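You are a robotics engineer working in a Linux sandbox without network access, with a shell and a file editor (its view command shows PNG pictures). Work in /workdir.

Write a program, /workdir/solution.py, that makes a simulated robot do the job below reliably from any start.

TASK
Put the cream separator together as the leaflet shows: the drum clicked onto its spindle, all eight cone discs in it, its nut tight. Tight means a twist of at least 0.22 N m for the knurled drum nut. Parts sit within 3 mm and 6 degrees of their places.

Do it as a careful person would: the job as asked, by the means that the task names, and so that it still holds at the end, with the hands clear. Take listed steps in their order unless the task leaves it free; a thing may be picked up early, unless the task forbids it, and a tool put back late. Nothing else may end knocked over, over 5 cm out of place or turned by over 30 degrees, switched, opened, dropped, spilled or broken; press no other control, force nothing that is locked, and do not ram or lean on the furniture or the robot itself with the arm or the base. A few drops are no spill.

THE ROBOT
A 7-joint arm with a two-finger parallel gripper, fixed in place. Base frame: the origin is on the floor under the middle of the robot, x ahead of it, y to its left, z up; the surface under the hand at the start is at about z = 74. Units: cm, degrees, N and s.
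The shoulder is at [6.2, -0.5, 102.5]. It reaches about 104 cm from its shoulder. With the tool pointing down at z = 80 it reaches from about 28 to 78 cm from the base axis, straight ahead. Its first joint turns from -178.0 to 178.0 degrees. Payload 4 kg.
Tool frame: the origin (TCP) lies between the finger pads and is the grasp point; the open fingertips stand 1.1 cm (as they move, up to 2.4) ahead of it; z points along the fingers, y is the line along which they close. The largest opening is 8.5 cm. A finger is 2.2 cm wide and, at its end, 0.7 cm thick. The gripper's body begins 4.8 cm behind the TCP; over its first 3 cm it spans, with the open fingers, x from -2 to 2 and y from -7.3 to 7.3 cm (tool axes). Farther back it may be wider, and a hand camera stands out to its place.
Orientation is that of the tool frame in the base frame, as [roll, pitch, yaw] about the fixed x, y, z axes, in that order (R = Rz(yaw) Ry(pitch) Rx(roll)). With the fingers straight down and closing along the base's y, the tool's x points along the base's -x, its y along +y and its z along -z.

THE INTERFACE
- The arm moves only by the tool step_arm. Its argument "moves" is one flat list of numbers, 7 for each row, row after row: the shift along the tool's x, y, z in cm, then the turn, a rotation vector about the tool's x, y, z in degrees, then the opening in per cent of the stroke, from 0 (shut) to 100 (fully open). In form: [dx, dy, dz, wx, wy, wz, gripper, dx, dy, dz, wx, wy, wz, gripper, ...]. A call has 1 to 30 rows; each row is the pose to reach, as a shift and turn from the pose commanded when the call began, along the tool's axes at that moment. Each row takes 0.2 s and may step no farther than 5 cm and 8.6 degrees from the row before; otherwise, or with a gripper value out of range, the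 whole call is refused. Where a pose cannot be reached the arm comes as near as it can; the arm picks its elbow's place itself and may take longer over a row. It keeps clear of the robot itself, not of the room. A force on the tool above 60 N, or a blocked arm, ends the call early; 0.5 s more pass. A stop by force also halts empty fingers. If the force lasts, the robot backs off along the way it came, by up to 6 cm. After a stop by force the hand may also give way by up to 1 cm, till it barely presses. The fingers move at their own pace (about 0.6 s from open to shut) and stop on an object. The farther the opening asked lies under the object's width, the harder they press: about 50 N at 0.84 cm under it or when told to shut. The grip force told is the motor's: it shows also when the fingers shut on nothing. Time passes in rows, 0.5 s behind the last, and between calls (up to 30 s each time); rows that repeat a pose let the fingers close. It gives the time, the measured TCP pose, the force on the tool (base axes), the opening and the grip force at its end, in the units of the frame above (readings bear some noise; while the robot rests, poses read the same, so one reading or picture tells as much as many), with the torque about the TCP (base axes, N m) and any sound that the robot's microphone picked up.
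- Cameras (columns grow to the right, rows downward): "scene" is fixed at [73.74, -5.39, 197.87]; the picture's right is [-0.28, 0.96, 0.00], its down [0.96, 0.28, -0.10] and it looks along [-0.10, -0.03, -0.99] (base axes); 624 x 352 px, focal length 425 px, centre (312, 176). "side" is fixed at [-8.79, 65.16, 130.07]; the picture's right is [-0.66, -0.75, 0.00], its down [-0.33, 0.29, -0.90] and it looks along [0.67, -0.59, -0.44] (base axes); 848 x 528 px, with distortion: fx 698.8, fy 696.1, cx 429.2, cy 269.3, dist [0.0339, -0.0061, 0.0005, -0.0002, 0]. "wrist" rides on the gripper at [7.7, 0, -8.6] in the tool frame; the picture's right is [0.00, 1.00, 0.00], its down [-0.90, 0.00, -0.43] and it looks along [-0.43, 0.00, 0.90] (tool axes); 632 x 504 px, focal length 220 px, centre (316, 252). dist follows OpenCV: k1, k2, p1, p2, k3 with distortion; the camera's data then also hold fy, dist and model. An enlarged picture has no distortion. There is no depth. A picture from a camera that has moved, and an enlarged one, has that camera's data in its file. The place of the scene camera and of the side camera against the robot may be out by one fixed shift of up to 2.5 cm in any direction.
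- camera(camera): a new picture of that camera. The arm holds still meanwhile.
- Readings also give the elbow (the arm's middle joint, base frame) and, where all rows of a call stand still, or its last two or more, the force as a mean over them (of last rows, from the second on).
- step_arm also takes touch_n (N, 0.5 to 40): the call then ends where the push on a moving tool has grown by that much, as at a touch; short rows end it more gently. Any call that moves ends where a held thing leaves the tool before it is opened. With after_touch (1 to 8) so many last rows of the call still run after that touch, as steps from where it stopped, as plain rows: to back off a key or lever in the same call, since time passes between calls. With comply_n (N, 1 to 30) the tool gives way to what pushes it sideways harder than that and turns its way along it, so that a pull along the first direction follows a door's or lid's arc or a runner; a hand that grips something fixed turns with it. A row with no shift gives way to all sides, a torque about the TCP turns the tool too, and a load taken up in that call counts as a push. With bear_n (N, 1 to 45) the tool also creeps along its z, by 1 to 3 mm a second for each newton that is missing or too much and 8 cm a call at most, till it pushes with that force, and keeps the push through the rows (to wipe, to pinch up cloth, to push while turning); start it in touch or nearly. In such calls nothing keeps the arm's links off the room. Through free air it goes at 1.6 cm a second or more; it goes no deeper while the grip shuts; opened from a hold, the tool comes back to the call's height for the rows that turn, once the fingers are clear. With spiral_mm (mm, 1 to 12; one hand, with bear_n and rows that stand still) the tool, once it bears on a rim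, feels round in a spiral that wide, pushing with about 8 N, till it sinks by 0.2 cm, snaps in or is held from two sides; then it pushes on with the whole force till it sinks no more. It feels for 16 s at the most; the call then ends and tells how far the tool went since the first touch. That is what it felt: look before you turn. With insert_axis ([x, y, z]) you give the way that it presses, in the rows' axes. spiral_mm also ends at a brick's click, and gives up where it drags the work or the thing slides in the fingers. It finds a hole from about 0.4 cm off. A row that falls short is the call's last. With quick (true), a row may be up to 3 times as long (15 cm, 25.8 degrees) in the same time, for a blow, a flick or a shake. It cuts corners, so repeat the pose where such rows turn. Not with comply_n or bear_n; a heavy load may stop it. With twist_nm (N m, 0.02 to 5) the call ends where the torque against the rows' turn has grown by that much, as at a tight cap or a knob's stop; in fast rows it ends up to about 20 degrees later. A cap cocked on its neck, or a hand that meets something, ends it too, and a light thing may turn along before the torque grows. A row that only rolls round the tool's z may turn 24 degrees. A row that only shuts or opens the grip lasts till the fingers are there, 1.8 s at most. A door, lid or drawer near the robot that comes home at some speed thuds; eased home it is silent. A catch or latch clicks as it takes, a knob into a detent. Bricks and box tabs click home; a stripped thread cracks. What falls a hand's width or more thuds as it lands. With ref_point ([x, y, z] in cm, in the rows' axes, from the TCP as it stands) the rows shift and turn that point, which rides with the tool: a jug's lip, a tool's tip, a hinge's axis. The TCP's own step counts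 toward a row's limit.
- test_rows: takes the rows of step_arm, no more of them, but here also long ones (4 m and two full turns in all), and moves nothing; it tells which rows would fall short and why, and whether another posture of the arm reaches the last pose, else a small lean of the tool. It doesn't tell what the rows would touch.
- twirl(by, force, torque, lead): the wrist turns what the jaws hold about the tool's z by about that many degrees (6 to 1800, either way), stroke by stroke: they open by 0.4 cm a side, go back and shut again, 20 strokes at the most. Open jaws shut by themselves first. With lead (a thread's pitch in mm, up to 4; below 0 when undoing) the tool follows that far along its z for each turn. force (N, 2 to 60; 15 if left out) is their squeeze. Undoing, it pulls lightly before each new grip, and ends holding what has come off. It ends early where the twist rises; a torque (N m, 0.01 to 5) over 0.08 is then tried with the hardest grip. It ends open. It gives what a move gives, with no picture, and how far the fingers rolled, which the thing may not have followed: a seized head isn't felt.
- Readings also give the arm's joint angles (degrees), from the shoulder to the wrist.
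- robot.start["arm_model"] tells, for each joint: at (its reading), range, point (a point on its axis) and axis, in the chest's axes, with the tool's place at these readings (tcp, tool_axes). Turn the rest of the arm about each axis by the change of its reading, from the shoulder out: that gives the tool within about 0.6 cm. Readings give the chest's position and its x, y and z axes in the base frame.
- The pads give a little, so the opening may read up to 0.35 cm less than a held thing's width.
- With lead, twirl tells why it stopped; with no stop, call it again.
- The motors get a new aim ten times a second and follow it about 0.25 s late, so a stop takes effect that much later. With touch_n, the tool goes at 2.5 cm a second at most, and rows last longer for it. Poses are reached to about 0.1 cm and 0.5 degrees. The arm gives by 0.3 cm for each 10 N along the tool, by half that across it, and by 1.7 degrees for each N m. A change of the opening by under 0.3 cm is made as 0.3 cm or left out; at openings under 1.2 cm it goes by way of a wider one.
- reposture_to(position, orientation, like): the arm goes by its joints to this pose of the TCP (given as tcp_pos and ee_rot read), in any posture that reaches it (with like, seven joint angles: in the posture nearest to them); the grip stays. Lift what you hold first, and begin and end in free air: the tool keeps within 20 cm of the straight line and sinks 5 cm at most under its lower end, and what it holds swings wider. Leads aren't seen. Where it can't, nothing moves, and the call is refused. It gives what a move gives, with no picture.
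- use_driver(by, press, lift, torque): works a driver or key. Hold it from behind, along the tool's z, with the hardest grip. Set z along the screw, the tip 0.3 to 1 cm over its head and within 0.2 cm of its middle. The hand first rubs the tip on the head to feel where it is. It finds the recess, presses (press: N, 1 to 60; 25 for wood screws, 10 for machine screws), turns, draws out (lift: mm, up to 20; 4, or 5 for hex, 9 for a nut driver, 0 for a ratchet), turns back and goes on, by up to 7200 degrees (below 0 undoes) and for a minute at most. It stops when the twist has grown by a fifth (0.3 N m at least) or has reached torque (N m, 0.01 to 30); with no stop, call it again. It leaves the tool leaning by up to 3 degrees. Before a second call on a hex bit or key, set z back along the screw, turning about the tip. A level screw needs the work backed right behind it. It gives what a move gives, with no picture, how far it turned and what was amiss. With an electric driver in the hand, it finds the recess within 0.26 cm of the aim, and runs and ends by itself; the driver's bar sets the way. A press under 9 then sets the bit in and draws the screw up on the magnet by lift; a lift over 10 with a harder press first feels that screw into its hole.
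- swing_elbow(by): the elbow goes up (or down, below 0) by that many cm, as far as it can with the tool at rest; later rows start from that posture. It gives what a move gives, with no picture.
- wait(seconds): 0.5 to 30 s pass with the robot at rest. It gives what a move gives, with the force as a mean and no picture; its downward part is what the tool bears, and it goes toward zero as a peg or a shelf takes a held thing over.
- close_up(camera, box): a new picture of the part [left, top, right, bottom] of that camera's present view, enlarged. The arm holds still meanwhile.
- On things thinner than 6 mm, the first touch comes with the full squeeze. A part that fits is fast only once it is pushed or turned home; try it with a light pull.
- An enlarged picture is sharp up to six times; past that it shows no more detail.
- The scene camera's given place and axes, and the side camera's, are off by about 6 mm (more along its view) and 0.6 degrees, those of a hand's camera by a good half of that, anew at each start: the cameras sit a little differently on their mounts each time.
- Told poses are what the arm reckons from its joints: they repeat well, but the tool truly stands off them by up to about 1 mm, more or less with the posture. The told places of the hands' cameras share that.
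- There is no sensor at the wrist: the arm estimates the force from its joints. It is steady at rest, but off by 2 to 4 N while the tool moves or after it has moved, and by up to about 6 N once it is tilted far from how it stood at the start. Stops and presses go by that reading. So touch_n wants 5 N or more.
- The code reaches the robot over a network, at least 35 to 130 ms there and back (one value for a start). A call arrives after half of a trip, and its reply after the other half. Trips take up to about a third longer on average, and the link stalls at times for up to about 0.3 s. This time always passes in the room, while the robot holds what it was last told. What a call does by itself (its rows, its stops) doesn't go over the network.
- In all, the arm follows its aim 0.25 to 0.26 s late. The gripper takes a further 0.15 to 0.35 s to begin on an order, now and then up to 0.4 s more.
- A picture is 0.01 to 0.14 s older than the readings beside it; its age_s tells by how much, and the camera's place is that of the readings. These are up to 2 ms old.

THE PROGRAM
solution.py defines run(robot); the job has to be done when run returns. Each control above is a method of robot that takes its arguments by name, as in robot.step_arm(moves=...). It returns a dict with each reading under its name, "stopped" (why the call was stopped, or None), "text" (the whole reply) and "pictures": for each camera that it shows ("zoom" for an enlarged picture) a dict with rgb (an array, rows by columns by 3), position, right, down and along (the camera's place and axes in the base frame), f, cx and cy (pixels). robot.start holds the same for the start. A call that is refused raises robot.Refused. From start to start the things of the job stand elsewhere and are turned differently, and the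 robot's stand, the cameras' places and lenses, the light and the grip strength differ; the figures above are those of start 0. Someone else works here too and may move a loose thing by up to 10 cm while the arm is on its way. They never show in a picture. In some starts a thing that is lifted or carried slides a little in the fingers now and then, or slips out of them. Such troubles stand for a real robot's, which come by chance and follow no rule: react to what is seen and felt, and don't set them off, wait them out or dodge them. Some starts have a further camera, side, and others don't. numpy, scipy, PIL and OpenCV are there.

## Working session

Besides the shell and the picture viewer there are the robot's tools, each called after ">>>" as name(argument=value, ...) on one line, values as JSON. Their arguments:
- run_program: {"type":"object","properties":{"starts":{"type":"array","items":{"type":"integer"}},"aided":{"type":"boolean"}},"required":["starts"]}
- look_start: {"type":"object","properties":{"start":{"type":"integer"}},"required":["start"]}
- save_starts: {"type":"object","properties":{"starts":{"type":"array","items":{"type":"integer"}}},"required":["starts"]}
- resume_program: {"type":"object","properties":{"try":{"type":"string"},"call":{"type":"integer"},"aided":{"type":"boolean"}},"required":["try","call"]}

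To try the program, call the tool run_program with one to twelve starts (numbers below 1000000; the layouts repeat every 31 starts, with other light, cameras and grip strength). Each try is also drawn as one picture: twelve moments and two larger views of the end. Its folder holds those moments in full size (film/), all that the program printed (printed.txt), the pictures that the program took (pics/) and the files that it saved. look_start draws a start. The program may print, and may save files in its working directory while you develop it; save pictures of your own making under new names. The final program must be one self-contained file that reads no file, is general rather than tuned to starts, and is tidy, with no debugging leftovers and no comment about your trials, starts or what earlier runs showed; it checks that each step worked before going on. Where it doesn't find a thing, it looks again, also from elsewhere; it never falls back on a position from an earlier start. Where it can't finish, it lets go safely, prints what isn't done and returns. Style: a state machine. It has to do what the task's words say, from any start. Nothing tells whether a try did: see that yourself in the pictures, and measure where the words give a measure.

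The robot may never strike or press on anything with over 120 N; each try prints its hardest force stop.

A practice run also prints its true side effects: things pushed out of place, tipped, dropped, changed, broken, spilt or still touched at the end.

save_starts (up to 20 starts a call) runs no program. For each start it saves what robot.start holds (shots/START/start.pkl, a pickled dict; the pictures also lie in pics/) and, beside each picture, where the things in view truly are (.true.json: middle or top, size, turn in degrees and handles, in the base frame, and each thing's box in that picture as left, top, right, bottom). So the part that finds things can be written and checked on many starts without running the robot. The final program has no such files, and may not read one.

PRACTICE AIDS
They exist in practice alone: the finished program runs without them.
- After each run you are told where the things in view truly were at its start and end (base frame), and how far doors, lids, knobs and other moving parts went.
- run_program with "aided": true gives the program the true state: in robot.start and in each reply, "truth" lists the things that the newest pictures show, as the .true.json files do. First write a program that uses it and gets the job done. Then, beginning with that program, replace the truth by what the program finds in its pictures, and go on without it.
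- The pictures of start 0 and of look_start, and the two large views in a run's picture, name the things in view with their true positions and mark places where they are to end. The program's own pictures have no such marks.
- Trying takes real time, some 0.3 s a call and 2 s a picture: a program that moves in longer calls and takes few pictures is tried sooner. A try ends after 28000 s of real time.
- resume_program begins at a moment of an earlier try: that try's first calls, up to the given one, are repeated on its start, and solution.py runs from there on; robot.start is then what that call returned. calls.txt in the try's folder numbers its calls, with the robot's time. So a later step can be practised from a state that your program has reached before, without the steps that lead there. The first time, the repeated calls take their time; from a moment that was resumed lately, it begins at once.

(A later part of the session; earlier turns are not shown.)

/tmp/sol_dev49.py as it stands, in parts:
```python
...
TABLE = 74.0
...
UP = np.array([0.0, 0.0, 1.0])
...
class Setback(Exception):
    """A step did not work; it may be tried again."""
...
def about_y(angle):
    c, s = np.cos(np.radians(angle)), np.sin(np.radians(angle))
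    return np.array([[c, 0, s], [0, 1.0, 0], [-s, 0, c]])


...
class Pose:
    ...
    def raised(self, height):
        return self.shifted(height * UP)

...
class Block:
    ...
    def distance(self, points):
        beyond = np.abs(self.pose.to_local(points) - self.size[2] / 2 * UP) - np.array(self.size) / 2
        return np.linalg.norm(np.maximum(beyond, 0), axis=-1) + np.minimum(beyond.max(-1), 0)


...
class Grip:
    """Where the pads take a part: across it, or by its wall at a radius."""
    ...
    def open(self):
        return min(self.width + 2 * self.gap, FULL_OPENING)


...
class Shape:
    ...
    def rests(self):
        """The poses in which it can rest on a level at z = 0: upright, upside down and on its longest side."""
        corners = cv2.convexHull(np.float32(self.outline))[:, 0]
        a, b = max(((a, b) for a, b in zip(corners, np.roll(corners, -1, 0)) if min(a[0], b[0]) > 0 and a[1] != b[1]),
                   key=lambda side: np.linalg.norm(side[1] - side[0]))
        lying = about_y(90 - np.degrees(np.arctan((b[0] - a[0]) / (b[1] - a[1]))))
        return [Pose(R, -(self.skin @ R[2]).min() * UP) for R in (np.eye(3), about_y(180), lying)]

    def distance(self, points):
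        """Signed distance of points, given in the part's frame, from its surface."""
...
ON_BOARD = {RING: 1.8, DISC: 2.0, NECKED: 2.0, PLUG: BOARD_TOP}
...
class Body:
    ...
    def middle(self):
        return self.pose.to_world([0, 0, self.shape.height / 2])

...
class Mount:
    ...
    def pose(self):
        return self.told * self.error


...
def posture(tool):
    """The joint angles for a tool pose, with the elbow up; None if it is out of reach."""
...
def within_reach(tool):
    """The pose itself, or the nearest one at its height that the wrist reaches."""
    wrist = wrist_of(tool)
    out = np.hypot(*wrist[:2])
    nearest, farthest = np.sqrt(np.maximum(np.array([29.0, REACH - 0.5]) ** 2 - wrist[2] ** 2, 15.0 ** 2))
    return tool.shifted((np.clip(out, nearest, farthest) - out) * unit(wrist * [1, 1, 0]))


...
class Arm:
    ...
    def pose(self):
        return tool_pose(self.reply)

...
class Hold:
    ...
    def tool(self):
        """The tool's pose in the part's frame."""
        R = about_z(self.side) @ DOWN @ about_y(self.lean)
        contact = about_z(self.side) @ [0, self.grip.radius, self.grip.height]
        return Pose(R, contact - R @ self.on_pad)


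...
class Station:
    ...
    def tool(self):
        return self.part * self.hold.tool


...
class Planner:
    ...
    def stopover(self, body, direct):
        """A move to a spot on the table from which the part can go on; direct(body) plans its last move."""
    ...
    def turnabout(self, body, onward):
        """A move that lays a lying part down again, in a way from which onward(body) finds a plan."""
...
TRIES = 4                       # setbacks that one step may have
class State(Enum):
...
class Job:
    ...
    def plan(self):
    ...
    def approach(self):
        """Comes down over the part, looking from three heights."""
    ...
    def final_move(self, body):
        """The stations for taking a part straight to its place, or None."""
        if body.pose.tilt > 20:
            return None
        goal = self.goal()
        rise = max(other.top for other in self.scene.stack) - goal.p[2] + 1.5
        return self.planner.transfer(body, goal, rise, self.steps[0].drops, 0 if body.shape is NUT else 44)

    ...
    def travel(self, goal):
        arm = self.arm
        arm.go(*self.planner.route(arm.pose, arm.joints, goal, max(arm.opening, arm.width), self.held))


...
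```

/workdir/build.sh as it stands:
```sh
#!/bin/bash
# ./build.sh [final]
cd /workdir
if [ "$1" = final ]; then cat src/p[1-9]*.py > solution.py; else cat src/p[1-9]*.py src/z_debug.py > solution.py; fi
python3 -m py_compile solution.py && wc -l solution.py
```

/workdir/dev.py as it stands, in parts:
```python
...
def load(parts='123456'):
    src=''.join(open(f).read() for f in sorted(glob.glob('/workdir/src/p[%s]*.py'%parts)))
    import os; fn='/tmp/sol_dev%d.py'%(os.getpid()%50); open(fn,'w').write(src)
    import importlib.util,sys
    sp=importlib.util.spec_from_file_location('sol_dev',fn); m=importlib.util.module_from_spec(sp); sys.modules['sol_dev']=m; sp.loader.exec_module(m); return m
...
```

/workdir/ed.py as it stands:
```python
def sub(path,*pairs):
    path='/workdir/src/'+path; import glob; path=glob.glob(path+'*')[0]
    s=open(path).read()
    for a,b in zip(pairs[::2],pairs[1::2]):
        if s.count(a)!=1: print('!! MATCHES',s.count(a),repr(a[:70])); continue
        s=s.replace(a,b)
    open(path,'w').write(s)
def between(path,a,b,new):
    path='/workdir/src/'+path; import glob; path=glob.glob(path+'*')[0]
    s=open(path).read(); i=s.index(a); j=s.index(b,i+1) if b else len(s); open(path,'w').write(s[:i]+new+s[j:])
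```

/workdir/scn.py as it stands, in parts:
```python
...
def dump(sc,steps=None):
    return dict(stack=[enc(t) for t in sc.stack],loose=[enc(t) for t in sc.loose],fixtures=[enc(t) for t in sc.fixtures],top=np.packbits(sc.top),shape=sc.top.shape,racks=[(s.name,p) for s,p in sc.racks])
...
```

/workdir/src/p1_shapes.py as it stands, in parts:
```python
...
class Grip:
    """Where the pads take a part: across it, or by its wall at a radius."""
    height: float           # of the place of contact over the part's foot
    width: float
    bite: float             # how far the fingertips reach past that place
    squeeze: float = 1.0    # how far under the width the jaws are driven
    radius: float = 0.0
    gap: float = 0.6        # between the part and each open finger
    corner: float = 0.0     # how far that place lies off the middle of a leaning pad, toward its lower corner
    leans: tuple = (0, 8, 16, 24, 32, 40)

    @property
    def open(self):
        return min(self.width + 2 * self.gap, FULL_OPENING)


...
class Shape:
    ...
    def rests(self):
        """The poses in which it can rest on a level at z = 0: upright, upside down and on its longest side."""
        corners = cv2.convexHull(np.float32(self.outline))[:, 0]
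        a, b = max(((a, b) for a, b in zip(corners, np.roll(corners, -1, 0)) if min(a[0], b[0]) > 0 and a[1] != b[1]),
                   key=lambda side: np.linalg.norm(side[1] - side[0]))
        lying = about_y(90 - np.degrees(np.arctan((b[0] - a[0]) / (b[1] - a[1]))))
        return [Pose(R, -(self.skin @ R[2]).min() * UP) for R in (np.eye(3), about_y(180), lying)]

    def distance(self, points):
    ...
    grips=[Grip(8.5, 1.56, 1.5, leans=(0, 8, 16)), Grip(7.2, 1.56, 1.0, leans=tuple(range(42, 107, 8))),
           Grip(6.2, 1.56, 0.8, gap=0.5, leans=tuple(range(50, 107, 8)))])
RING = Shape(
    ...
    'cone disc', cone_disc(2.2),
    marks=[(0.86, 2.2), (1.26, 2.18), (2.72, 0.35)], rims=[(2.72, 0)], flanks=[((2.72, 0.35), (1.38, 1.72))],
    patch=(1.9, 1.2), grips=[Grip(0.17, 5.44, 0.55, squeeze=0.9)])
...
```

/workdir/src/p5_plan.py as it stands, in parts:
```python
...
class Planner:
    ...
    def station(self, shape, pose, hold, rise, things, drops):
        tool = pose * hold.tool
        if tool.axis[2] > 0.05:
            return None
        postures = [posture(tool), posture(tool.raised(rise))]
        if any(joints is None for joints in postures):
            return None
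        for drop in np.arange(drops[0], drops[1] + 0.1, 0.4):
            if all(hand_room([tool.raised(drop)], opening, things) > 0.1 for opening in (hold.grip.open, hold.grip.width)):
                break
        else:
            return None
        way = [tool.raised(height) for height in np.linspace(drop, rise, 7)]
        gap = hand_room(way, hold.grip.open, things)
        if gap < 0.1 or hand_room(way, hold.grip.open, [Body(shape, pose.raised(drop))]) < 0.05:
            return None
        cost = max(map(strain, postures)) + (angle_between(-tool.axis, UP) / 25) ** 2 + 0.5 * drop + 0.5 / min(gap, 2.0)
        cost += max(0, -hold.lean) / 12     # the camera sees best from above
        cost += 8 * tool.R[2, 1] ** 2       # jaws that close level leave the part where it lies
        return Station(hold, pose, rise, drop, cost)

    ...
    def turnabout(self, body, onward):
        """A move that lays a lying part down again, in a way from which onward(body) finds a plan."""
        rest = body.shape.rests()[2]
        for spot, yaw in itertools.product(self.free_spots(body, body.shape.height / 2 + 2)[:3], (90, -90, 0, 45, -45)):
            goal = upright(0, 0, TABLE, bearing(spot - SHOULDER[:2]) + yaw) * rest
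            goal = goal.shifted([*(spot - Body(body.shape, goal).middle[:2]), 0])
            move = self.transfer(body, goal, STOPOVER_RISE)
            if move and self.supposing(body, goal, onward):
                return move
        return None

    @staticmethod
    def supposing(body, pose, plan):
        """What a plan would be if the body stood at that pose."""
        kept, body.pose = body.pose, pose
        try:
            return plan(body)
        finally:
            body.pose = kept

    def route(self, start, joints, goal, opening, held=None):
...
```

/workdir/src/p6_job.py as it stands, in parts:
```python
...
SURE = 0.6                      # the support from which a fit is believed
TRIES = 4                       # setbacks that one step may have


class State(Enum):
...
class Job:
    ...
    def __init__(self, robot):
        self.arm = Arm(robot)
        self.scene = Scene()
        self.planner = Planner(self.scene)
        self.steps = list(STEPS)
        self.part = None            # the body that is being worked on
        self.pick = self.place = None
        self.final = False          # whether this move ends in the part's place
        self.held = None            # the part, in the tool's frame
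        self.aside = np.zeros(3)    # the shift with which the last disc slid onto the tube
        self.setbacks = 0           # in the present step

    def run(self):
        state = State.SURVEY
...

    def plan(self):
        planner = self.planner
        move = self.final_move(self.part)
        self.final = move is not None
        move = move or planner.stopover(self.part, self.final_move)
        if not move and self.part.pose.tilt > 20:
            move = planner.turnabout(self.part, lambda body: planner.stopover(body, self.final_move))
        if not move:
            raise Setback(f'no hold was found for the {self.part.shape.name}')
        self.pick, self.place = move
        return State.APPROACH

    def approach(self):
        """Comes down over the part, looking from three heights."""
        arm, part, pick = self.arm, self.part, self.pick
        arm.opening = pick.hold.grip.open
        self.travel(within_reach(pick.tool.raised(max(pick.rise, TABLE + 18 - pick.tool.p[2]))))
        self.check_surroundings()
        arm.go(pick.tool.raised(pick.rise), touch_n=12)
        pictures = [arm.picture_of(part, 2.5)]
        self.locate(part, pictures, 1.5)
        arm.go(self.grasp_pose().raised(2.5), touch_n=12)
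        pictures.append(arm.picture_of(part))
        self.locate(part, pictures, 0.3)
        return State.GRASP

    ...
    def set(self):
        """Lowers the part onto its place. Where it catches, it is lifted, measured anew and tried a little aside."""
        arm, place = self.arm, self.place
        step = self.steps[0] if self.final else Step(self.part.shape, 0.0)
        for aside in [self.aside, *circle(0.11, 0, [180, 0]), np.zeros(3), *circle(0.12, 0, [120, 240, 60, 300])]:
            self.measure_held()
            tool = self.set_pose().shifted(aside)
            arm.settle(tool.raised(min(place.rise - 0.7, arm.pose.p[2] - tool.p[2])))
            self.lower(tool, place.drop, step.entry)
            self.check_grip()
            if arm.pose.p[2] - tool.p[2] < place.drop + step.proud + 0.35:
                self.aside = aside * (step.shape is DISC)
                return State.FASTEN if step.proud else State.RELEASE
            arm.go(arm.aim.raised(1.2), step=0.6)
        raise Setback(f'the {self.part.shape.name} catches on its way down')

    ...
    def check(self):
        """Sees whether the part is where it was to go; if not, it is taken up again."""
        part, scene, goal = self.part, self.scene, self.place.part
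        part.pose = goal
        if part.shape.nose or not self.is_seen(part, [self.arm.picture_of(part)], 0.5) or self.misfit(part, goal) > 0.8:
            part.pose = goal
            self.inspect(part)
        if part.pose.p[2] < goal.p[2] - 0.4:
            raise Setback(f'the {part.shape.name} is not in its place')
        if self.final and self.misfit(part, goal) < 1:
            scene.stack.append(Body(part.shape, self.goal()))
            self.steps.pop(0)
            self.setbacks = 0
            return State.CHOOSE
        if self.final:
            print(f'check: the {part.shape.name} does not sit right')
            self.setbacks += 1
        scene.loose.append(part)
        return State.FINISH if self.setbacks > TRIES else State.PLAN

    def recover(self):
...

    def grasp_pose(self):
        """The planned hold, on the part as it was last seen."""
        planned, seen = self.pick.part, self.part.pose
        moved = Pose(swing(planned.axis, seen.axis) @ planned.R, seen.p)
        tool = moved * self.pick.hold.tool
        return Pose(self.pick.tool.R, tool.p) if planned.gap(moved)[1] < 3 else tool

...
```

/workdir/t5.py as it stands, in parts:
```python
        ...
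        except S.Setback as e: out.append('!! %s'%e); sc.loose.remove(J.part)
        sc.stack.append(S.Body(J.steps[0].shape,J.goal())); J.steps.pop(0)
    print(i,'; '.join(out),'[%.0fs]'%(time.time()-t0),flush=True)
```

View /workdir/v/a.png

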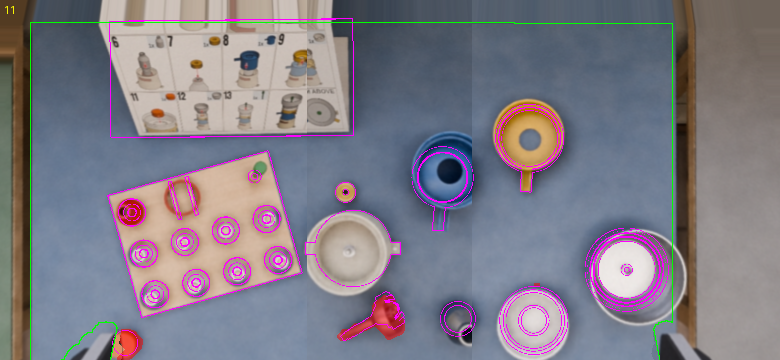

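```bash
cd /workdir && python - <<'EOF'
from ed import *
sub('p1',"""        return [Pose(R, -(self.skin @ R[2]).min() * UP) for R in (np.eye(3), about_y(180), lying)]
""","""        alike = np.allclose(sorted(self.outline), sorted((r, self.height - z) for r, z in self.outline))
        return [Pose(R, -(self.skin @ R[2]).min() * UP) for R in (np.eye(3), lying, about_y(180))[:2 if alike else 3]]
""",
"upright, upside down and on its longest side.","upright, on its longest side and upside down.",
"marks=[(0.86, 2.2), (1.26, 2.18), (2.72, 0.35)], rims=[(2.72, 0)], flanks=[((2.72, 0.35), (1.38, 1.72))],",
"marks=[(0.86, 2.2), (1.23, 2.18), (2.7, 0.35)], rims=[(2.7, 0)], flanks=[((2.7, 0.35), (1.38, 1.72))],",
"""    leans: tuple = (0, 8, 16, 24, 32, 40)
""","""    leans: tuple = (0, 8, 16, 24, 32, 40)
    cost: float = 0.0       # more for a grip that is only a makeshift
""",
"Grip(6.2, 1.56, 0.8, gap=0.5, leans=tuple(range(50, 107, 8)))","Grip(6.2, 1.56, 0.8, gap=0.5, leans=tuple(range(50, 107, 8)), cost=1.0)")
sub('p5',"rest = body.shape.rests()[2]","rest = body.shape.rests()[1]",
"0.5 * drop + 0.5 / min(gap, 2.0)\n","0.5 * drop + 0.5 / min(gap, 2.0)\n        cost += hold.grip.cost\n",
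"""    @staticmethod
    def supposing(""","""    def clearing(self, body, onward):
        \"\"\"A loose neighbour that keeps onward(body) from finding a plan, and a move that takes it out of the way.\"\"\"
        near = sorted((other for other in self.scene.loose if other is not body and other.shape not in ON_BOARD),
                      key=lambda other: other.distance(body.middle[None])[0])
        for other in near[:3]:
            if self.supposing(other, other.pose.raised(-50), lambda _: onward(body)):
                move = self.stopover(other, lambda _: onward(body))
                if move:
                    return other, move
        return body, None

    @staticmethod
    def supposing(""")
between('p6',"    def plan(self):","    def approach(self):","""    def plan(self):
        \"\"\"Plans the part's next move: to its place if that can be done in one, else a move that prepares for it.\"\"\"
        move = self.final_move(self.part)
        self.final = move is not None
        move = move or self.preparing_move(self.part)
        if not move:
            self.part, move = self.planner.clearing(self.part, lambda body: self.final_move(body) or self.preparing_move(body))
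        self.moves += 1
        if not move or self.moves > MOVES:
            raise Setback(f'no hold was found for the {self.part.shape.name}')
        self.pick, self.place = move
        return State.APPROACH

""")
sub('p6',"""        self.travel(within_reach(pick.tool.raised(max(pick.rise, TABLE + 18 - pick.tool.p[2]))))
""","""        high = (within_reach(pick.tool.raised(max(pick.rise, TABLE + level - pick.tool.p[2]))) for level in (18, 15, 12))
        self.travel(next((tool for tool in high if posture(tool) is not None), pick.tool.raised(pick.rise)))
""",
"""            if arm.pose.p[2] - tool.p[2] < place.drop + step.proud + 0.35:
""","""            if arm.pose.p[2] - tool.p[2] < place.drop + step.proud + (0.35 if self.final else 0.8):
""",
"""            self.setbacks = 0
            return State.CHOOSE
""","""            self.setbacks = self.moves = 0
            return State.CHOOSE
""",
"""        return State.FINISH if self.setbacks > TRIES else State.PLAN
""","""        if self.setbacks > TRIES:
            return State.FINISH
        return State.PLAN if part.shape is self.steps[0].shape else State.CHOOSE
""",
"""        self.setbacks = 0           # in the present step
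""","""        self.setbacks = 0           # in the present step
        self.moves = 0              # likewise
""",
"""TRIES = 4                       # setbacks that one step may have
""","""TRIES = 4                       # setbacks that one step may have
MOVES = 16                      # and moves that it may take
""",
"""    def grasp_pose(self):
""","""    def preparing_move(self, body):
        \"\"\"The stations for a move after which a part is easier to take to its place, or None.\"\"\"
        planner = self.planner
        move = planner.stopover(body, self.final_move)
        if not move and body.pose.tilt > 20:
            move = planner.turnabout(body, lambda laid: planner.stopover(laid, self.final_move))
        return move

    def grasp_pose(self):
""")
EOF
python - <<'EOF'
import pickle,numpy as np
d=pickle.load(open('/workdir/scenes/11.pkl','rb'))
d['loose']=[(e[0],np.eye(3),np.array([e[2][0],e[2][1],74.])) if e[0]=='float' else e for e in d['loose']]
pickle.dump(d,open('/workdir/scenes/11.pkl','wb'))
EOF
(N=1 python t5.py 15 20 19 0 1 2 3 4 5 6 > /tmp/a.txt 2>&1 &  N=1 python t5.py 7 9 10 12 13 16 18 > /tmp/b.txt 2>&1; python t5.py 11 >> /tmp/b.txt; wait); cat /tmp/a.txt /tmp/b.txt; ./build.sh
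```

```text
15 drum>lie h6.2 l106 s150 d0.0 c10+2 3s; drum>stop h7.2 l58 s180 d0.0 c5+6 1s [3s]
20 drum>lie h6.2 l106 s210 d0.0 c7+2 3s; drum>stop h7.2 l74 s165 d0.0 c4+11 1s [4s]
19 drum>stop h7.2 l66 s180 d0.0 c5+8 1s [1s]
0 drum>stop h7.2 l82 s150 d0.0 c10+12 1s [1s]
1 drum>stop h7.2 l82 s180 d0.0 c3+13 1s [1s]
2 drum>stop h7.2 l58 s180 d0.0 c5+7 1s [1s]
3 drum>stop h7.2 l66 s180 d0.0 c4+8 1s [1s]
4 drum>stop h7.2 l58 s180 d0.0 c5+6 1s [1s]
5 drum>stop h7.2 l90 s180 d0.0 c4+14 0s [1s]
6 drum>stop h7.2 l90 s195 d0.0 c5+15 1s [1s]
7 drum>stop h7.2 l82 s165 d0.0 c4+12 1s [1s]
9 drum>stop h7.2 l74 s195 d0.0 c4+10 1s [1s]
10 drum>stop h7.2 l66 s180 d0.0 c4+8 0s [1s]
12 drum>stop h7.2 l90 s150 d0.0 c9+15 0s [1s]
13 drum>stop h7.2 l66 s195 d0.0 c7+8 1s [1s]
16 drum>stop h7.2 l82 s165 d0.0 c3+11 1s [1s]
18 drum>stop h7.2 l58 s195 d0.0 c7+6 1s [1s]
11 drum>stop h7.2 l58 s180 d0.0 c6+6 1s; rubber h0.2 l40 s270 d1.8 c4+7 1s; !! no hold was found for the float chamber; !! no hold was found for the float; !! no hold was found for the milk tank; !! no hold was found for the plug [20s]
1755 solution.py
```

```bash
cd /workdir && sed -i 's/J.steps.pop(0)$/J.steps.pop(0); J.moves=0/' t5.py && python t5.py 11
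```

```text
11 drum>stop h7.2 l58 s180 d0.0 c6+6 1s; rubber h0.2 l40 s270 d1.8 c4+7 1s [19s]
```

>>> run_program(starts=[15,20,21,22,23,24,25,26])

```text
start 15: the program ran to its end; ended at 780 s after 358 calls; force stops 0; side effects: none; picture: runs/019_start15/film.png
truly, at the start (base frame, cm): rubber ring middle [72.4, 36.6, 76.0], turned -101.0 degrees; cone disc middle [57.6, 50.1, 77.1], turned -101.0 degrees; cone disc middle [56.1, 41.7, 77.1], turned -101.0 degrees; cone disc middle [54.5, 33.4, 77.1], turned -101.0 degrees; cone disc middle [53.0, 25.0, 77.1], turned -101.0 degrees; cone disc middle [66.0, 48.5, 77.1], turned -101.0 degrees; cone disc middle [64.4, 40.2, 77.1], turned -101.0 degrees; cone disc middle [62.9, 31.8, 77.1], turned -101.0 degrees; cone disc middle [61.3, 23.5, 77.1], turned -101.0 degrees; necked disc middle [74.3, 47.0, 77.8], turned -101.0 degrees; drum hood middle [50.6, -15.1, 78.4], turned -167.0 degrees; milk spout middle [74.9, 7.3, 78.2], turned -101.0 degrees; cream spout middle [74.0, -20.8, 75.8], turned 93.0 degrees; float chamber middle [46.0, -30.2, 75.9], turned -81.0 degrees; float middle [38.7, 27.6, 75.1], turned 3.0 degrees; milk tank middle [60.3, -49.5, 78.2], turned -174.0 degrees
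truly, at the end (base frame, cm): 
carry: the arm was stopped: stopped in row 21: the held thing left the tool; the commanded pose is now the measured one
plan: no hold was found for the cone disc
plan: no hold was found for the cone disc
plan: no hold was found for the cone disc
plan: no hold was found for the cone disc
not done: cone disc, necked disc, drum hood, drum nut, milk spout, cream spout, float chamber, float, milk tank, plug

start 20: the program ran to its end; ended at 937 s after 408 calls; force stops 0; side effects: none; picture: runs/019_start20/film.png
truly, at the start (base frame, cm): rubber ring middle [65.7, 38.7, 76.0], turned -76.0 degrees; cone disc middle [46.7, 44.7, 77.1], turned -76.0 degrees; cone disc middle [48.8, 36.5, 77.1], turned -76.0 degrees; cone disc middle [50.9, 28.3, 77.1], turned -76.0 degrees; cone disc middle [52.9, 20.0, 77.1], turned -76.0 degrees; cone disc middle [54.9, 46.8, 77.1], turned -76.0 degrees; cone disc middle [57.0, 38.6, 77.1], turned -76.0 degrees; cone disc middle [59.1, 30.4, 77.1], turned -76.0 degrees; cone disc middle [61.2, 22.1, 77.1], turned -76.0 degrees; necked disc middle [63.1, 48.9, 77.8], turned -76.0 degrees; drum hood middle [42.5, -3.9, 78.4], turned -149.0 degrees; milk spout middle [63.0, -16.3, 78.2], turned -90.0 degrees; cream spout middle [74.1, -32.3, 75.8], turned 94.0 degrees; float chamber middle [47.7, -33.1, 75.9], turned -88.0 degrees; float middle [48.8, 9.9, 75.1], turned -124.0 degrees; milk tank middle [61.1, -51.4, 78.2], turned -89.0 degrees
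truly, at the end (base frame, cm): rubber ring middle [58.5, 2.3, 82.8], turned 158.0 degrees; cone disc middle [58.4, 2.2, 87.8], turned -125.0 degrees; cone disc middle [58.4, 2.2, 86.6], turned -117.0 degrees; cone disc middle [58.4, 2.2, 85.3], turned -105.0 degrees; cone disc middle [58.4, 2.2, 84.1], turned -105.0 degrees; cone disc middle [65.5, 34.3, 75.9], turned 108.0 degrees; cone disc middle [58.4, 2.2, 87.2], turned -120.0 degrees; cone disc middle [58.4, 2.2, 85.9], turned -110.0 degrees; cone disc middle [58.4, 2.2, 84.7], turned -107.0 degrees; necked disc middle [63.1, 48.9, 77.8], turned -76.0 degrees; drum hood middle [42.5, -3.9, 78.4], turned -149.0 degrees; milk spout middle [63.0, -16.3, 78.2], turned -90.0 degrees; cream spout middle [74.1, -32.3, 75.8], turned 94.0 degrees; float chamber middle [47.7, -33.1, 75.9], turned -88.0 degrees; float middle [48.8, 9.9, 75.1], turned -124.0 degrees; milk tank middle [61.1, -51.4, 78.2], turned -89.0 degrees
choose: the drum base is not where it should be
grasp: the arm was stopped: stopped in row 6: the force on the tool changed by as much as was asked; the commanded pose now lies on the row's line, as far along as the tool got
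carry: the arm was stopped: stopped in row 14: the held thing left the tool; the commanded pose is now the measured one
plan: no hold was found for the cone disc
plan: no hold was found for the cone disc
plan: no hold was found for the cone disc
plan: no hold was found for the cone disc
not done: cone disc, necked disc, drum hood, drum nut, milk spout, cream spout, float chamber, float, milk tank, plug

start 21: the program ran to its end; ended at 586 s after 255 calls; force stops 0; side effects: none; picture: runs/019_start21/film.png
truly, at the start (base frame, cm): rubber ring middle [62.9, 28.8, 76.0], turned -100.0 degrees; cone disc middle [48.0, 42.2, 77.1], turned -100.0 degrees; cone disc middle [46.5, 33.9, 77.1], turned -100.0 degrees; cone disc middle [45.0, 25.5, 77.1], turned -100.0 degrees; cone disc middle [43.5, 17.1, 77.1], turned -100.0 degrees; cone disc middle [56.4, 40.7, 77.1], turned -100.0 degrees; cone disc middle [54.9, 32.3, 77.1], turned -100.0 degrees; cone disc middle [53.4, 24.0, 77.1], turned -100.0 degrees; cone disc middle [51.9, 15.6, 77.1], turned -100.0 degrees; necked disc middle [64.8, 39.2, 77.8], turned -100.0 degrees; drum hood middle [37.2, -18.2, 78.4], turned -120.0 degrees; milk spout middle [59.8, -10.8, 78.2], turned -109.0 degrees; cream spout middle [69.4, -34.5, 75.8], turned 92.0 degrees; float chamber middle [38.6, -33.6, 75.9], turned -91.0 degrees; float middle [33.8, 43.2, 75.1], turned -123.0 degrees; milk tank middle [45.0, -52.3, 78.2], turned -87.0 degrees
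truly, at the end (base frame, cm): rubber ring middle [48.4, 2.2, 82.8], turned -67.0 degrees; cone disc middle [48.0, 42.2, 77.1], turned -100.0 degrees; cone disc middle [46.5, 33.9, 77.1], turned -100.0 degrees; cone disc middle [48.4, 2.2, 86.0], turned -131.0 degrees; cone disc middle [48.4, 2.2, 84.8], turned -120.0 degrees; cone disc middle [56.4, 40.7, 77.1], turned -100.0 degrees; cone disc middle [53.7, 10.6, 75.7], turned -144.0 degrees; cone disc middle [48.4, 2.2, 85.4], turned -123.0 degrees; cone disc middle [48.4, 2.2, 84.2], turned -130.0 degrees; necked disc middle [64.8, 39.2, 77.8], turned -100.0 degrees; drum hood middle [37.2, -18.2, 78.4], turned -120.0 degrees; milk spout middle [59.8, -10.8, 78.2], turned -109.0 degrees; cream spout middle [69.4, -34.5, 75.8], turned 92.0 degrees; float chamber middle [38.6, -33.6, 75.9], turned -91.0 degrees; float middle [33.8, 43.2, 75.1], turned -123.0 degrees; milk tank middle [45.0, -52.3, 78.2], turned -87.0 degrees
carry: the arm was stopped: stopped in row 16: the held thing left the tool; the commanded pose is now the measured one
plan: no hold was found for the cone disc
plan: no hold was found for the cone disc
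plan: no hold was found for the cone disc
plan: no hold was found for the cone disc
not done: cone disc, necked disc, drum hood, drum nut, milk spout, cream spout, float chamber, float, milk tank, plug

start 22: the program ran to its end; ended at 1028 s after 521 calls; force stops 0; side effects: none; picture: runs/019_start22/film.png
truly, at the start (base frame, cm): rubber ring middle [53.4, 42.9, 76.0], turned -90.0 degrees; cone disc middle [36.4, 53.4, 77.1], turned -90.0 degrees; cone disc middle [36.4, 44.9, 77.1], turned -90.0 degrees; cone disc middle [36.4, 36.4, 77.1], turned -90.0 degrees; cone disc middle [36.4, 27.9, 77.1], turned -90.0 degrees; cone disc middle [44.9, 53.4, 77.1], turned -90.0 degrees; cone disc middle [44.9, 44.9, 77.1], turned -90.0 degrees; cone disc middle [44.9, 36.4, 77.1], turned -90.0 degrees; cone disc middle [44.9, 27.9, 77.1], turned -90.0 degrees; necked disc middle [53.4, 53.4, 77.8], turned -90.0 degrees; drum hood middle [34.8, 12.4, 78.4], turned 86.0 degrees; milk spout middle [64.4, 3.9, 78.2], turned 13.0 degrees; cream spout middle [70.7, -17.9, 75.8], turned -65.0 degrees; float chamber middle [39.7, -21.9, 75.9], turned -93.0 degrees; float middle [64.9, 50.1, 75.1], turned 124.0 degrees; milk tank middle [52.6, -42.5, 78.2], turned 170.0 degrees
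truly, at the end (base frame, cm): rubber ring middle [48.4, 12.2, 82.8], turned -58.0 degrees; cone disc middle [48.4, 12.2, 88.4], turned -134.0 degrees; cone disc middle [48.4, 12.2, 87.2], turned -134.0 degrees; cone disc middle [48.4, 12.2, 86.0], turned -118.0 degrees; cone disc middle [48.4, 12.2, 84.8], turned -120.0 degrees; cone disc middle [48.4, 12.2, 87.8], turned -134.0 degrees; cone disc middle [48.4, 12.2, 86.5], turned -120.0 degrees; cone disc middle [48.4, 12.2, 85.4], turned -120.0 degrees; cone disc middle [48.4, 12.2, 84.1], turned -104.0 degrees; necked disc middle [48.4, 12.2, 89.8], turned -120.0 degrees; drum hood middle [48.5, 12.2, 87.4], turned 71.0 degrees; milk spout middle [47.4, 13.8, 87.7], turned -150.0 degrees; cream spout middle [47.5, 10.5, 92.9], turned -30.0 degrees; float chamber middle [48.5, 12.2, 95.8], turned -33.0 degrees; float middle [48.5, 12.2, 95.3], turned 94.0 degrees; milk tank middle [48.5, 12.2, 101.1], turned -130.0 degrees

start 23: the program ran to its end; ended at 1150 s after 554 calls; force stops 0; side effects: none; picture: runs/019_start23/film.png
truly, at the start (base frame, cm): rubber ring middle [68.4, 27.9, 76.0], turned -90.0 degrees; cone disc middle [51.4, 38.5, 77.1], turned -90.0 degrees; cone disc middle [51.4, 30.0, 77.1], turned -90.0 degrees; cone disc middle [51.4, 21.5, 77.1], turned -90.0 degrees; cone disc middle [51.4, 13.0, 77.1], turned -90.0 degrees; cone disc middle [59.9, 38.5, 77.1], turned -90.0 degrees; cone disc middle [59.9, 30.0, 77.1], turned -90.0 degrees; cone disc middle [59.9, 21.5, 77.1], turned -90.0 degrees; cone disc middle [59.9, 13.0, 77.1], turned -90.0 degrees; necked disc middle [68.4, 38.4, 77.8], turned -90.0 degrees; drum hood middle [48.0, -19.5,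 78.4], turned -50.0 degrees; milk spout middle [78.9, -7.7, 78.2], turned -29.0 degrees; cream spout middle [83.5, -29.1, 75.8], turned 90.0 degrees; float chamber middle [50.9, -40.1, 75.9], turned -82.0 degrees; float middle [78.6, 35.1, 75.1], turned 122.0 degrees; milk tank middle [53.4, -57.9, 78.2], turned -89.0 degrees
truly, at the end (base frame, cm): rubber ring middle [63.4, -2.9, 82.8], turned -175.0 degrees; cone disc middle [63.4, -2.8, 88.4], turned -136.0 degrees; cone disc middle [63.4, -2.8, 87.1], turned -120.0 degrees; cone disc middle [63.4, -2.8, 86.0], turned -121.0 degrees; cone disc middle [63.4, -2.8, 84.7], turned -107.0 degrees; cone disc middle [63.4, -2.8, 87.7], turned -120.0 degrees; cone disc middle [63.4, -2.8, 86.6], turned -119.0 degrees; cone disc middle [63.4, -2.8, 85.3], turned -106.0 degrees; cone disc middle [63.4, -2.7, 84.1], turned -105.0 degrees; necked disc middle [63.4, -2.8, 89.8], turned -120.0 degrees; drum hood middle [63.4, -2.7, 87.4], turned -20.0 degrees; milk spout middle [62.4, -1.1, 87.7], turned -152.0 degrees; cream spout middle [62.4, -4.5, 92.9], turned -30.0 degrees; float chamber middle [63.4, -2.8, 95.8], turned -53.0 degrees; float middle [63.5, -2.8, 95.3], turned 92.0 degrees; milk tank middle [63.4, -2.8, 101.1], turned -15.0 degrees
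carry: a place is out of reach

start 24: the program ran to its end; ended at 1172 s after 563 calls; force stops 0; side effects: none; picture: runs/019_start24/film.png
truly, at the start (base frame, cm): rubber ring middle [68.4, 42.5, 76.0], turned -83.0 degrees; cone disc middle [50.2, 50.9, 77.1], turned -83.0 degrees; cone disc middle [51.3, 42.4, 77.1], turned -83.0 degrees; cone disc middle [52.4, 34.0, 77.1], turned -83.0 degrees; cone disc middle [53.4, 25.6, 77.1], turned -83.0 degrees; cone disc middle [58.7, 51.9, 77.1], turned -83.0 degrees; cone disc middle [59.7, 43.5, 77.1], turned -83.0 degrees; cone disc middle [60.8, 35.0, 77.1], turned -83.0 degrees; cone disc middle [61.8, 26.6, 77.1], turned -83.0 degrees; necked disc middle [67.1, 53.0, 77.8], turned -83.0 degrees; drum hood middle [49.5, -5.5, 78.4], turned 166.0 degrees; milk spout middle [77.2, 1.2, 78.2], turned 104.0 degrees; cream spout middle [66.3, -21.7, 75.8], turned -122.0 degrees; float chamber middle [36.5, -28.8, 75.9], turned 29.0 degrees; float middle [60.9, 5.0, 75.1], turned -140.0 degrees; milk tank middle [57.4, -43.6, 78.2], turned 0.0 degrees
truly, at the end (base frame, cm): rubber ring middle [53.5, 12.2, 82.8], turned 94.0 degrees; cone disc middle [53.4, 12.2, 87.8], turned -129.0 degrees; cone disc middle [53.4, 12.2, 86.6], turned -112.0 degrees; cone disc middle [53.4, 12.2, 85.4], turned -112.0 degrees; cone disc middle [53.4, 12.2, 84.1], turned -129.0 degrees; cone disc middle [53.4, 12.2, 88.4], turned -129.0 degrees; cone disc middle [53.4, 12.2, 87.2], turned -113.0 degrees; cone disc middle [53.4, 12.2, 86.0], turned -112.0 degrees; cone disc middle [53.4, 12.2, 84.7], turned -98.0 degrees; necked disc middle [53.4, 12.2, 89.8], turned -113.0 degrees; drum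 hood middle [53.4, 12.2, 87.4], turned -179.0 degrees; milk spout middle [52.4, 13.9, 87.7], turned -151.0 degrees; cream spout middle [52.4, 10.5, 92.9], turned -31.0 degrees; float chamber middle [53.5, 12.2, 95.8], turned 89.0 degrees; float middle [53.5, 12.2, 95.3], turned -94.0 degrees; milk tank middle [53.5, 12.1, 101.1], turned 61.0 degrees
check: the drum base is not where it should be
approach: the drum base is not where it should be

start 25: the program ran to its end; ended at 772 s after 360 calls; force stops 0; side effects: none; picture: runs/019_start25/film.png
truly, at the start (base frame, cm): rubber ring middle [68.4, 27.9, 76.0], turned -90.0 degrees; cone disc middle [51.4, 38.4, 77.1], turned -90.0 degrees; cone disc middle [51.4, 29.9, 77.1], turned -90.0 degrees; cone disc middle [51.4, 21.4, 77.1], turned -90.0 degrees; cone disc middle [51.4, 12.9, 77.1], turned -90.0 degrees; cone disc middle [59.9, 38.4, 77.1], turned -90.0 degrees; cone disc middle [59.9, 29.9, 77.1], turned -90.0 degrees; cone disc middle [59.9, 21.4, 77.1], turned -90.0 degrees; cone disc middle [59.9, 12.9, 77.1], turned -90.0 degrees; necked disc middle [68.4, 38.4, 77.8], turned -90.0 degrees; drum hood middle [58.6, -21.7, 78.4], turned -64.0 degrees; milk spout middle [83.0, -7.2, 78.2], turned 50.0 degrees; cream spout middle [86.3, -34.8, 75.8], turned 58.0 degrees; float chamber middle [55.2, -37.3, 75.9], turned -96.0 degrees; float middle [76.6, 9.8, 75.1], turned 116.0 degrees; milk tank middle [64.6, -56.4, 78.2], turned -97.0 degrees
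truly, at the end (base frame, cm): rubber ring middle [63.4, -2.9, 82.8], turned -176.0 degrees; cone disc middle [50.3, -12.1, 75.1], turned -150.0 degrees; cone disc middle [63.4, -2.8, 87.2], turned -118.0 degrees; cone disc middle [63.4, -2.8, 86.0], turned -114.0 degrees; cone disc middle [63.4, -2.8, 84.7], turned -106.0 degrees; cone disc middle [63.4, -2.8, 87.8], turned -119.0 degrees; cone disc middle [63.4, -2.8, 86.6], turned -118.0 degrees; cone disc middle [63.4, -2.8, 85.3], turned -106.0 degrees; cone disc middle [63.4, -2.8, 84.1], turned -106.0 degrees; necked disc middle [68.4, 38.4, 77.8], turned -90.0 degrees; drum hood middle [58.6, -21.7, 78.4], turned -64.0 degrees; milk spout middle [83.0, -7.2, 78.2], turned 50.0 degrees; cream spout middle [86.3, -34.8, 75.8], turned 58.0 degrees; float chamber middle [55.2, -37.3, 75.9], turned -96.0 degrees; float middle [76.6, 9.8, 75.1], turned 116.0 degrees; milk tank middle [64.6, -56.4, 78.2], turned -97.0 degrees
set: the cone disc catches on its way down
plan: no hold was found for the cone disc
plan: no hold was found for the cone disc
plan: no hold was found for the cone disc
plan: no hold was found for the cone disc
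not done: cone disc, necked disc, drum hood, drum nut, milk spout, cream spout, float chamber, float, milk tank, plug

start 26: the program ran to its end; ended at 1120 s after 526 calls; force stops 0; side effects: none; picture: runs/019_start26/film.png
truly, at the start (base frame, cm): rubber ring middle [59.4, 27.2, 76.0], turned -86.0 degrees; cone disc middle [41.7, 36.6, 77.1], turned -86.0 degrees; cone disc middle [42.3, 28.1, 77.1], turned -86.0 degrees; cone disc middle [42.9, 19.6, 77.1], turned -86.0 degrees; cone disc middle [43.5, 11.1, 77.1], turned -86.0 degrees; cone disc middle [50.2, 37.2, 77.1], turned -86.0 degrees; cone disc middle [50.8, 28.7, 77.1], turned -86.0 degrees; cone disc middle [51.4, 20.2, 77.1], turned -86.0 degrees; cone disc middle [52.0, 11.7, 77.1], turned -86.0 degrees; necked disc middle [58.7, 37.8, 77.8], turned -86.0 degrees; drum hood middle [40.4, -20.9, 78.4], turned 101.0 degrees; milk spout middle [60.8, -17.1, 78.2], turned 90.0 degrees; cream spout middle [65.2, -35.7, 75.8], turned 71.0 degrees; float chamber middle [41.3, -37.9, 75.9], turned 0.0 degrees; float middle [53.6, 50.8, 75.1], turned -96.0 degrees; milk tank middle [50.4, -56.8, 78.2], turned -91.0 degrees
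truly, at the end (base frame, cm): rubber ring middle [53.5, -2.8, 82.8], turned -83.0 degrees; cone disc middle [53.4, -2.8, 88.4], turned -149.0 degrees; cone disc middle [53.4, -2.8, 87.1], turned -136.0 degrees; cone disc middle [53.4, -2.8, 85.9], turned -139.0 degrees; cone disc middle [53.4, -2.8, 84.7], turned -116.0 degrees; cone disc middle [53.4, -2.8, 87.7], turned -133.0 degrees; cone disc middle [53.4, -2.8, 86.5], turned -140.0 degrees; cone disc middle [53.4, -2.8, 85.3], turned -116.0 degrees; cone disc middle [53.4, -2.8, 84.1], turned -86.0 degrees; necked disc middle [53.4, -2.8, 89.8], turned -132.0 degrees; drum hood middle [53.4, -2.8, 87.4], turned 116.0 degrees; milk spout middle [52.4, -1.1, 87.7], turned -149.0 degrees; cream spout middle [52.5, -4.5, 92.9], turned -31.0 degrees; float chamber middle [53.5, -2.8, 95.8], turned 45.0 degrees; float middle [53.4, -2.8, 95.3], turned -157.0 degrees; milk tank middle [53.4, -2.8, 101.1], turned -2.0 degrees
approach: the drum nut is not where it should be
```

```bash
cd /workdir; python sm.py '019*'; for s in 15 20 21; do echo "== $s"; grep -n -B7 -A3 "held thing left" runs/019_start$s/log.txt | head -14 | cut -c1-200; grep "mount" runs/019_start$s/log.txt | tail -1 | grep -o "('cone disc'[^)]*)" | tr '\n' ' '; grep "fit cone disc i\[.*,.*" runs/019_start$s/log.txt | tail -3 | cut -c1-170; done
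```

```text
019_start15 stop(drum base); stop(drum base); heard snap; ring[0.05 0.05 8.54]0.4; heard thud | stopp; !carry: the arm was stopped: stopped in row 21: the held thing le @(c281) i81; !plan: no hold was found for the cone disc @(c299) i88; !plan: no hold was found for the cone disc @(c319) i96; !plan: no hold was found for the cone disc @(c337) i102; !plan: no hold was found for the cone disc @(c355) i109; !not done: cone disc, necked disc, drum hood, drum nut, milk spou @(c357) i109
019_start20 !choose: the drum base is not where it should be @(c23) i11; stop(drum base); stop(drum base); !grasp: the arm was stopped: stopped in row 6: the force on the t @(c78) i29; stop(drum base); heard snap; ring[0.02 0.08 8.51]0.3; heard thud | stopp; !carry: the arm was stopped: stopped in row 14: the held thing le @(c339) i101; !plan: no hold was found for the cone disc @(c354) i106; !plan: no hold was found for the cone disc @(c372) i114; !plan: no hold was found for the cone disc @(c387) i120; !plan: no hold was found for the cone disc @(c405) i127; !not done: cone disc, necked disc, drum hood, drum nut, milk spou @(c407) i127
019_start21 stop(drum base); heard snap; ring[-0.02 -0.05 8.52]0.6; heard thud | stopp; !carry: the arm was stopped: stopped in row 16: the held thing le @(c203) i59; !plan: no hold was found for the cone disc @(c217) i64; !plan: no hold was found for the cone disc @(c231) i70; !plan: no hold was found for the cone disc @(c241) i74; !plan: no hold was found for the cone disc @(c253) i79; !not done: cone disc, necked disc, drum hood, drum nut, milk spou @(c254) i79
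019_start22 stop(drum base); heard snap; ring[0.02 0.02 8.58]0.8; catch(cone); [-0.11 0. 0. ]; [-0.11 0. 0. ]; [-0.11 0. 0. ]; tight; nut[ 0.02 -0.01 17.81]0.3; stop(float); plug[ 0.14 -0.02 23.15]0.3
019_start23 stop(drum base); heard snap; ring[ 0.01 -0.13 8.43]0.6; tight; nut[ 0.01 -0.03 17.81]0.5; !carry: a place is out of reach @(c390) i110; stop(float); plug[ 0.02 0.02 23.13]0.1
019_start24 stop(drum base); !check: the drum base is not where it should be @(c49) i19; !approach: the drum base is not where it should be @(c68) i26; heard snap; ring[0.11 0.05 8.48]0.4; tight; nut[-0.04 0.03 17.81]0.6; stop(float); plug[ 0.1 -0.07 23.13]0.5
019_start25 stop(drum base); heard snap; ring[-0.01 -0.12 8.49]0.4; catch(cone); catch(cone); catch(cone); catch(cone); catch(cone); catch(cone); catch(cone); catch(cone); !set: the cone disc catches on its way down @(c263) i83; !plan: no hold was found for the cone disc @(c322) i88; !plan: no hold was found for the cone disc @(c336) i94; !plan: no hold was found for the cone disc @(c346) i98; !plan: no hold was found for the cone disc @(c358) i103; !not done: cone disc, necked disc, drum hood, drum nut, milk spou @(c359) i103
019_start26 stop(drum base); heard snap; ring[0.02 0.01 8.52]0.1; !approach: the drum nut is not where it should be @(c325) i94; tight; nut[-0.02 -0.04 17.83]0.2; plug[ 0.03 -0.04 23.16]0.4
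== 15
429-  c276 t506 step_6 {'touch_n': 9} p[57.55 49.9   3.74] e[ 0.03  0.05 -0.04] 0.3 F[-2  1  2] w6.61/0 q[ 49  66  17  47 -19  61  14] 
430-  c277 t507 step_1  p[57.54 49.88  3.72] e[ 0.02  0.03 -0.06] 0.2 F[-2  1  2] w6.61/0 q[ 49  66  17  47 -19  61  14] 
431-  c278 t508 step_2  p[57.55 49.88  3.74] e[ 0.02  0.02 -0.02] 0.2 F[-2  2  2] w5.47/35 q[ 49  66  17  47 -19  61  14] mean force: [-1.81, 1.4, 2.26]
432-  c279 t510 step_6  p[57.5  49.74  9.83] e[-0.02 -0.11  0.05] 0.3 F[-2  1 -1] w5.47/35 q[ 49  62  17  44 -18  68  13] 
433-  fit cone disc i[81] sup 0.98 n122 p[57.62 49.82  8.15] rel[-0.79 42.72  8.09] moved[ 0.03 -0.06 -0.03] tilt 0.6
434-  held [-0.06  0.07 -0.02] 0.8
435-CARRY cone disc (c281)
436:STOP stopped in row 21: the held thing left the tool; the commanded pose is now the measured one [-0.33, -0.03, 0.08]
437:  c282 t515 step_27  p[62.49 18.86 23.28] e[ 4.21 11.71  1.19] 12.3 F[-1  2  0] w4.52/0 q[ 31  38  25  70 -19  69  11] heard: thud | stopped in row 21: the held thing left the tool; the commanded 
438:PRINT carry: the arm was stopped: stopped in row 21: the held thing left the tool; the commanded pose is now the measured one
439-RECOVER cone disc (c282)
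440-  c283 t517 step_2  p[62.48 18.86 23.29] e[-0.01  0.    0.01] 0.1 F[-1  2  0] w6.61/0 q[ 31  38  25  70 -19  69  11] mean force: [-0.79, 1.65, 0.34]
441-  c284 t520 step_5 {'touch_n': 15} p[62.43 18.81 30.03] e[-0.05 -0.05  0.03] 0.1 F[-1  1 -2] w6.61/0 q[ 30  36  25  60 -18  80   9] 
('cone disc', [61.0, 18.0], 179)   fit cone disc i[103, 104, 105, 106, 107] sup 0.44 n386 p[60.66 17.55  0.2 ] rel[ 2.24 10.44  0.14] moved[ 0.13 -0.08  0.2 ] tilt 0.3
  fit cone disc i[103, 104, 105, 106, 107] sup 0.78 n293 p[60.54 18.03  1.96] rel[ 2.12 10.92  1.9 ] moved[ 0.01 -0.1  -0.24] tilt 179.2
  fit cone disc i[108, 109] sup 0.89 n209 p[60.44 17.77  2.26] rel[ 2.03 10.66  2.2 ] moved[0.01 0.04 0.3 ] tilt 179.4
== 20
528-  c334 t687 step_6 {'touch_n': 9} p[54.96 46.76  3.68] e[ 0.01  0.01 -0.05] 0.1 F[2 1 2] w6.64/0 q[ 35  68 -27  44  27  72 -11] 
529-  c335 t688 step_1  p[54.96 46.77  3.72] e[ 0.01  0.02 -0.01] 0.1 F[2 1 2] w6.64/0 q[ 35  68 -28  44  27  72 -11] 
530-  c336 t689 step_2  p[54.96 46.76  3.75] e[0.01 0.   0.02] 0.1 F[2 1 2] w5.48/38 q[ 35  68 -28  44  27  72 -11] mean force: [1.72, 0.84, 2.07]
531-  c337 t691 step_5  p[54.92 46.82  9.79] e[-0.03  0.07  0.06] 0.1 F[1 0 0] w5.48/37 q[ 36  65 -28  41  25  79  -9] 
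532-  fit cone disc i[101] sup 0.98 n115 p[54.96 46.73  8.11] rel[-3.51 44.64  8.08] moved[ 0.03 -0.06  0.01] tilt 0.7
533-  held [-0.03  0.06  0.01] 0.8
534-CARRY cone disc (c339)
535:STOP stopped in row 14: the held thing left the tool; the commanded pose is now the measured one [-0.12, 0.17, 0.08]
536:  c340 t695 step_29  p[60.48 32.67 23.25] e[ 1.97 30.54  1.16] 33.5 F[1 0 1] w4.51/0 q[ 22  53 -29  42  23  90  -8] heard: thud | stopped in row 14: the held thing left the tool; the commanded pos
537:PRINT carry: the arm was stopped: stopped in row 14: the held thing left the tool; the commanded pose is now the measured one
538-RECOVER cone disc (c340)
539-  c341 t697 step_2  p[60.48 32.67 23.27] e[0.   0.   0.02] 0.0 F[1 0 1] w6.64/0 q[ 22  53 -29  41  23  90  -8] mean force: [0.79, 0.53, 1.0]
540-  c342 t700 step_5 {'touch_n': 15} p[60.34 32.58 29.99] e[ 0.02  0.01 -0.01] 0.1 F[ 1 -1  1] w6.64/0 q[ 25  53 -28  28  23 102  -5] 
('cone disc', [66.0, 34.0], 179)   fit cone disc i[121, 122, 123, 124, 125] sup 0.54 n341 p[65.51 34.45  3.12] rel[ 7.04 32.35  3.09] moved[ 0.01  0.05 -0.04] tilt 128.1
  fit cone disc i[121, 122, 123, 124, 125] sup 0.80 n326 p[65.59 34.28  3.02] rel[ 7.12 32.19  2.99] moved[-0.06  0.06  0.02] tilt 178.9
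  fit cone disc i[126, 127] sup 0.88 n210 p[65.53 34.24  3.07] rel[ 7.06 32.14  3.04] moved[ 0.04 -0.04  0.05] tilt 179.4
== 21
300-  c198 t377 step_6 {'touch_n': 9} p[54.6  32.3   3.65] e[-0.02  0.02 -0.08] 0.3 F[0 2 2] w6.68/0 q[ 38  49   8  86 -10  38  10] 
301-  c199 t378 step_1  p[54.6  32.3   3.69] e[-0.02  0.02 -0.04] 0.3 F[0 2 2] w6.68/0 q[ 38  49   8  86 -10  38  10] 
302-  c200 t380 step_2  p[54.6  32.28  3.71] e[-0.01 -0.01 -0.01] 0.2 F[0 2 2] w5.32/46 q[ 38  48   8  86 -10  38  10] mean force: [0.13, 1.62, 2.06]
303-  c201 t382 step_6  p[54.71 32.3   9.8 ] e[0.09 0.02 0.07] 0.4 F[-2  0 -2] w5.32/45 q[39 43  9 83 -9 46  8] 
304-  fit cone disc i[59] sup 1.00 n121 p[54.81 32.44  8.16] rel[ 6.47 30.22  8.11] moved[-0.07  0.06  0.02] tilt 0.9
305-  held [-0.   -0.07 -0.05] 1.1
306-CARRY cone disc (c203)
307:STOP stopped in row 16: the held thing left the tool; the commanded pose is now the measured one [0.15, 0.26, 0.06]
308:  c204 t387 step_20  p[51.71  8.72 23.24] e[3.57 6.56 1.2 ] 7.1 F[1 0 0] w4.55/0 q[25 20 19 98 -9 56  9] heard: thud | stopped in row 16: the held thing left the tool; the commanded pose is now th
309:PRINT carry: the arm was stopped: stopped in row 16: the held thing left the tool; the commanded pose is now the measured one
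310-RECOVER cone disc (c204)
311-  c205 t388 step_2  p[51.73  8.71 23.26] e[ 0.02 -0.01  0.02] 0.0 F[ 2 -1  1] w6.65/0 q[25 20 19 98 -8 56  9] mean force: [1.65, -0.77, 0.61]
312-  c206 t391 step_5 {'touch_n': 15} p[51.73  8.67 30.07] e[ 0.   -0.04  0.07] 0.0 F[ 1  0 -1] w6.65/0 q[25 17 20 89 -7 68  7] 
('cone disc', [48.0, 42.0], 0) ('cone disc', [56.0, 41.0], 0) ('cone disc', [46.0, 34.0], 0) ('cone disc', [54.0, 11.0], 0)   fit cone disc i[75, 76, 77, 78, 79] sup 0.88 n410 p[56.24 40.76  2.  ] rel[ 7.9  38.53  1.95] moved[ 0.04 -0.04  0.  ] tilt 0.1
  fit cone disc i[75, 76, 77, 78, 79] sup 0.82 n500 p[46.4  33.86  2.02] rel[-1.95 31.64  1.97] moved[-0.    0.06  0.02] tilt 0.1
  fit cone disc i[75, 76, 77, 78, 79] sup 0.56 n473 p[53.62 10.52  0.14] rel[5.27 8.3  0.09] moved[ 0.02 -0.08  0.14] tilt 0.1
```

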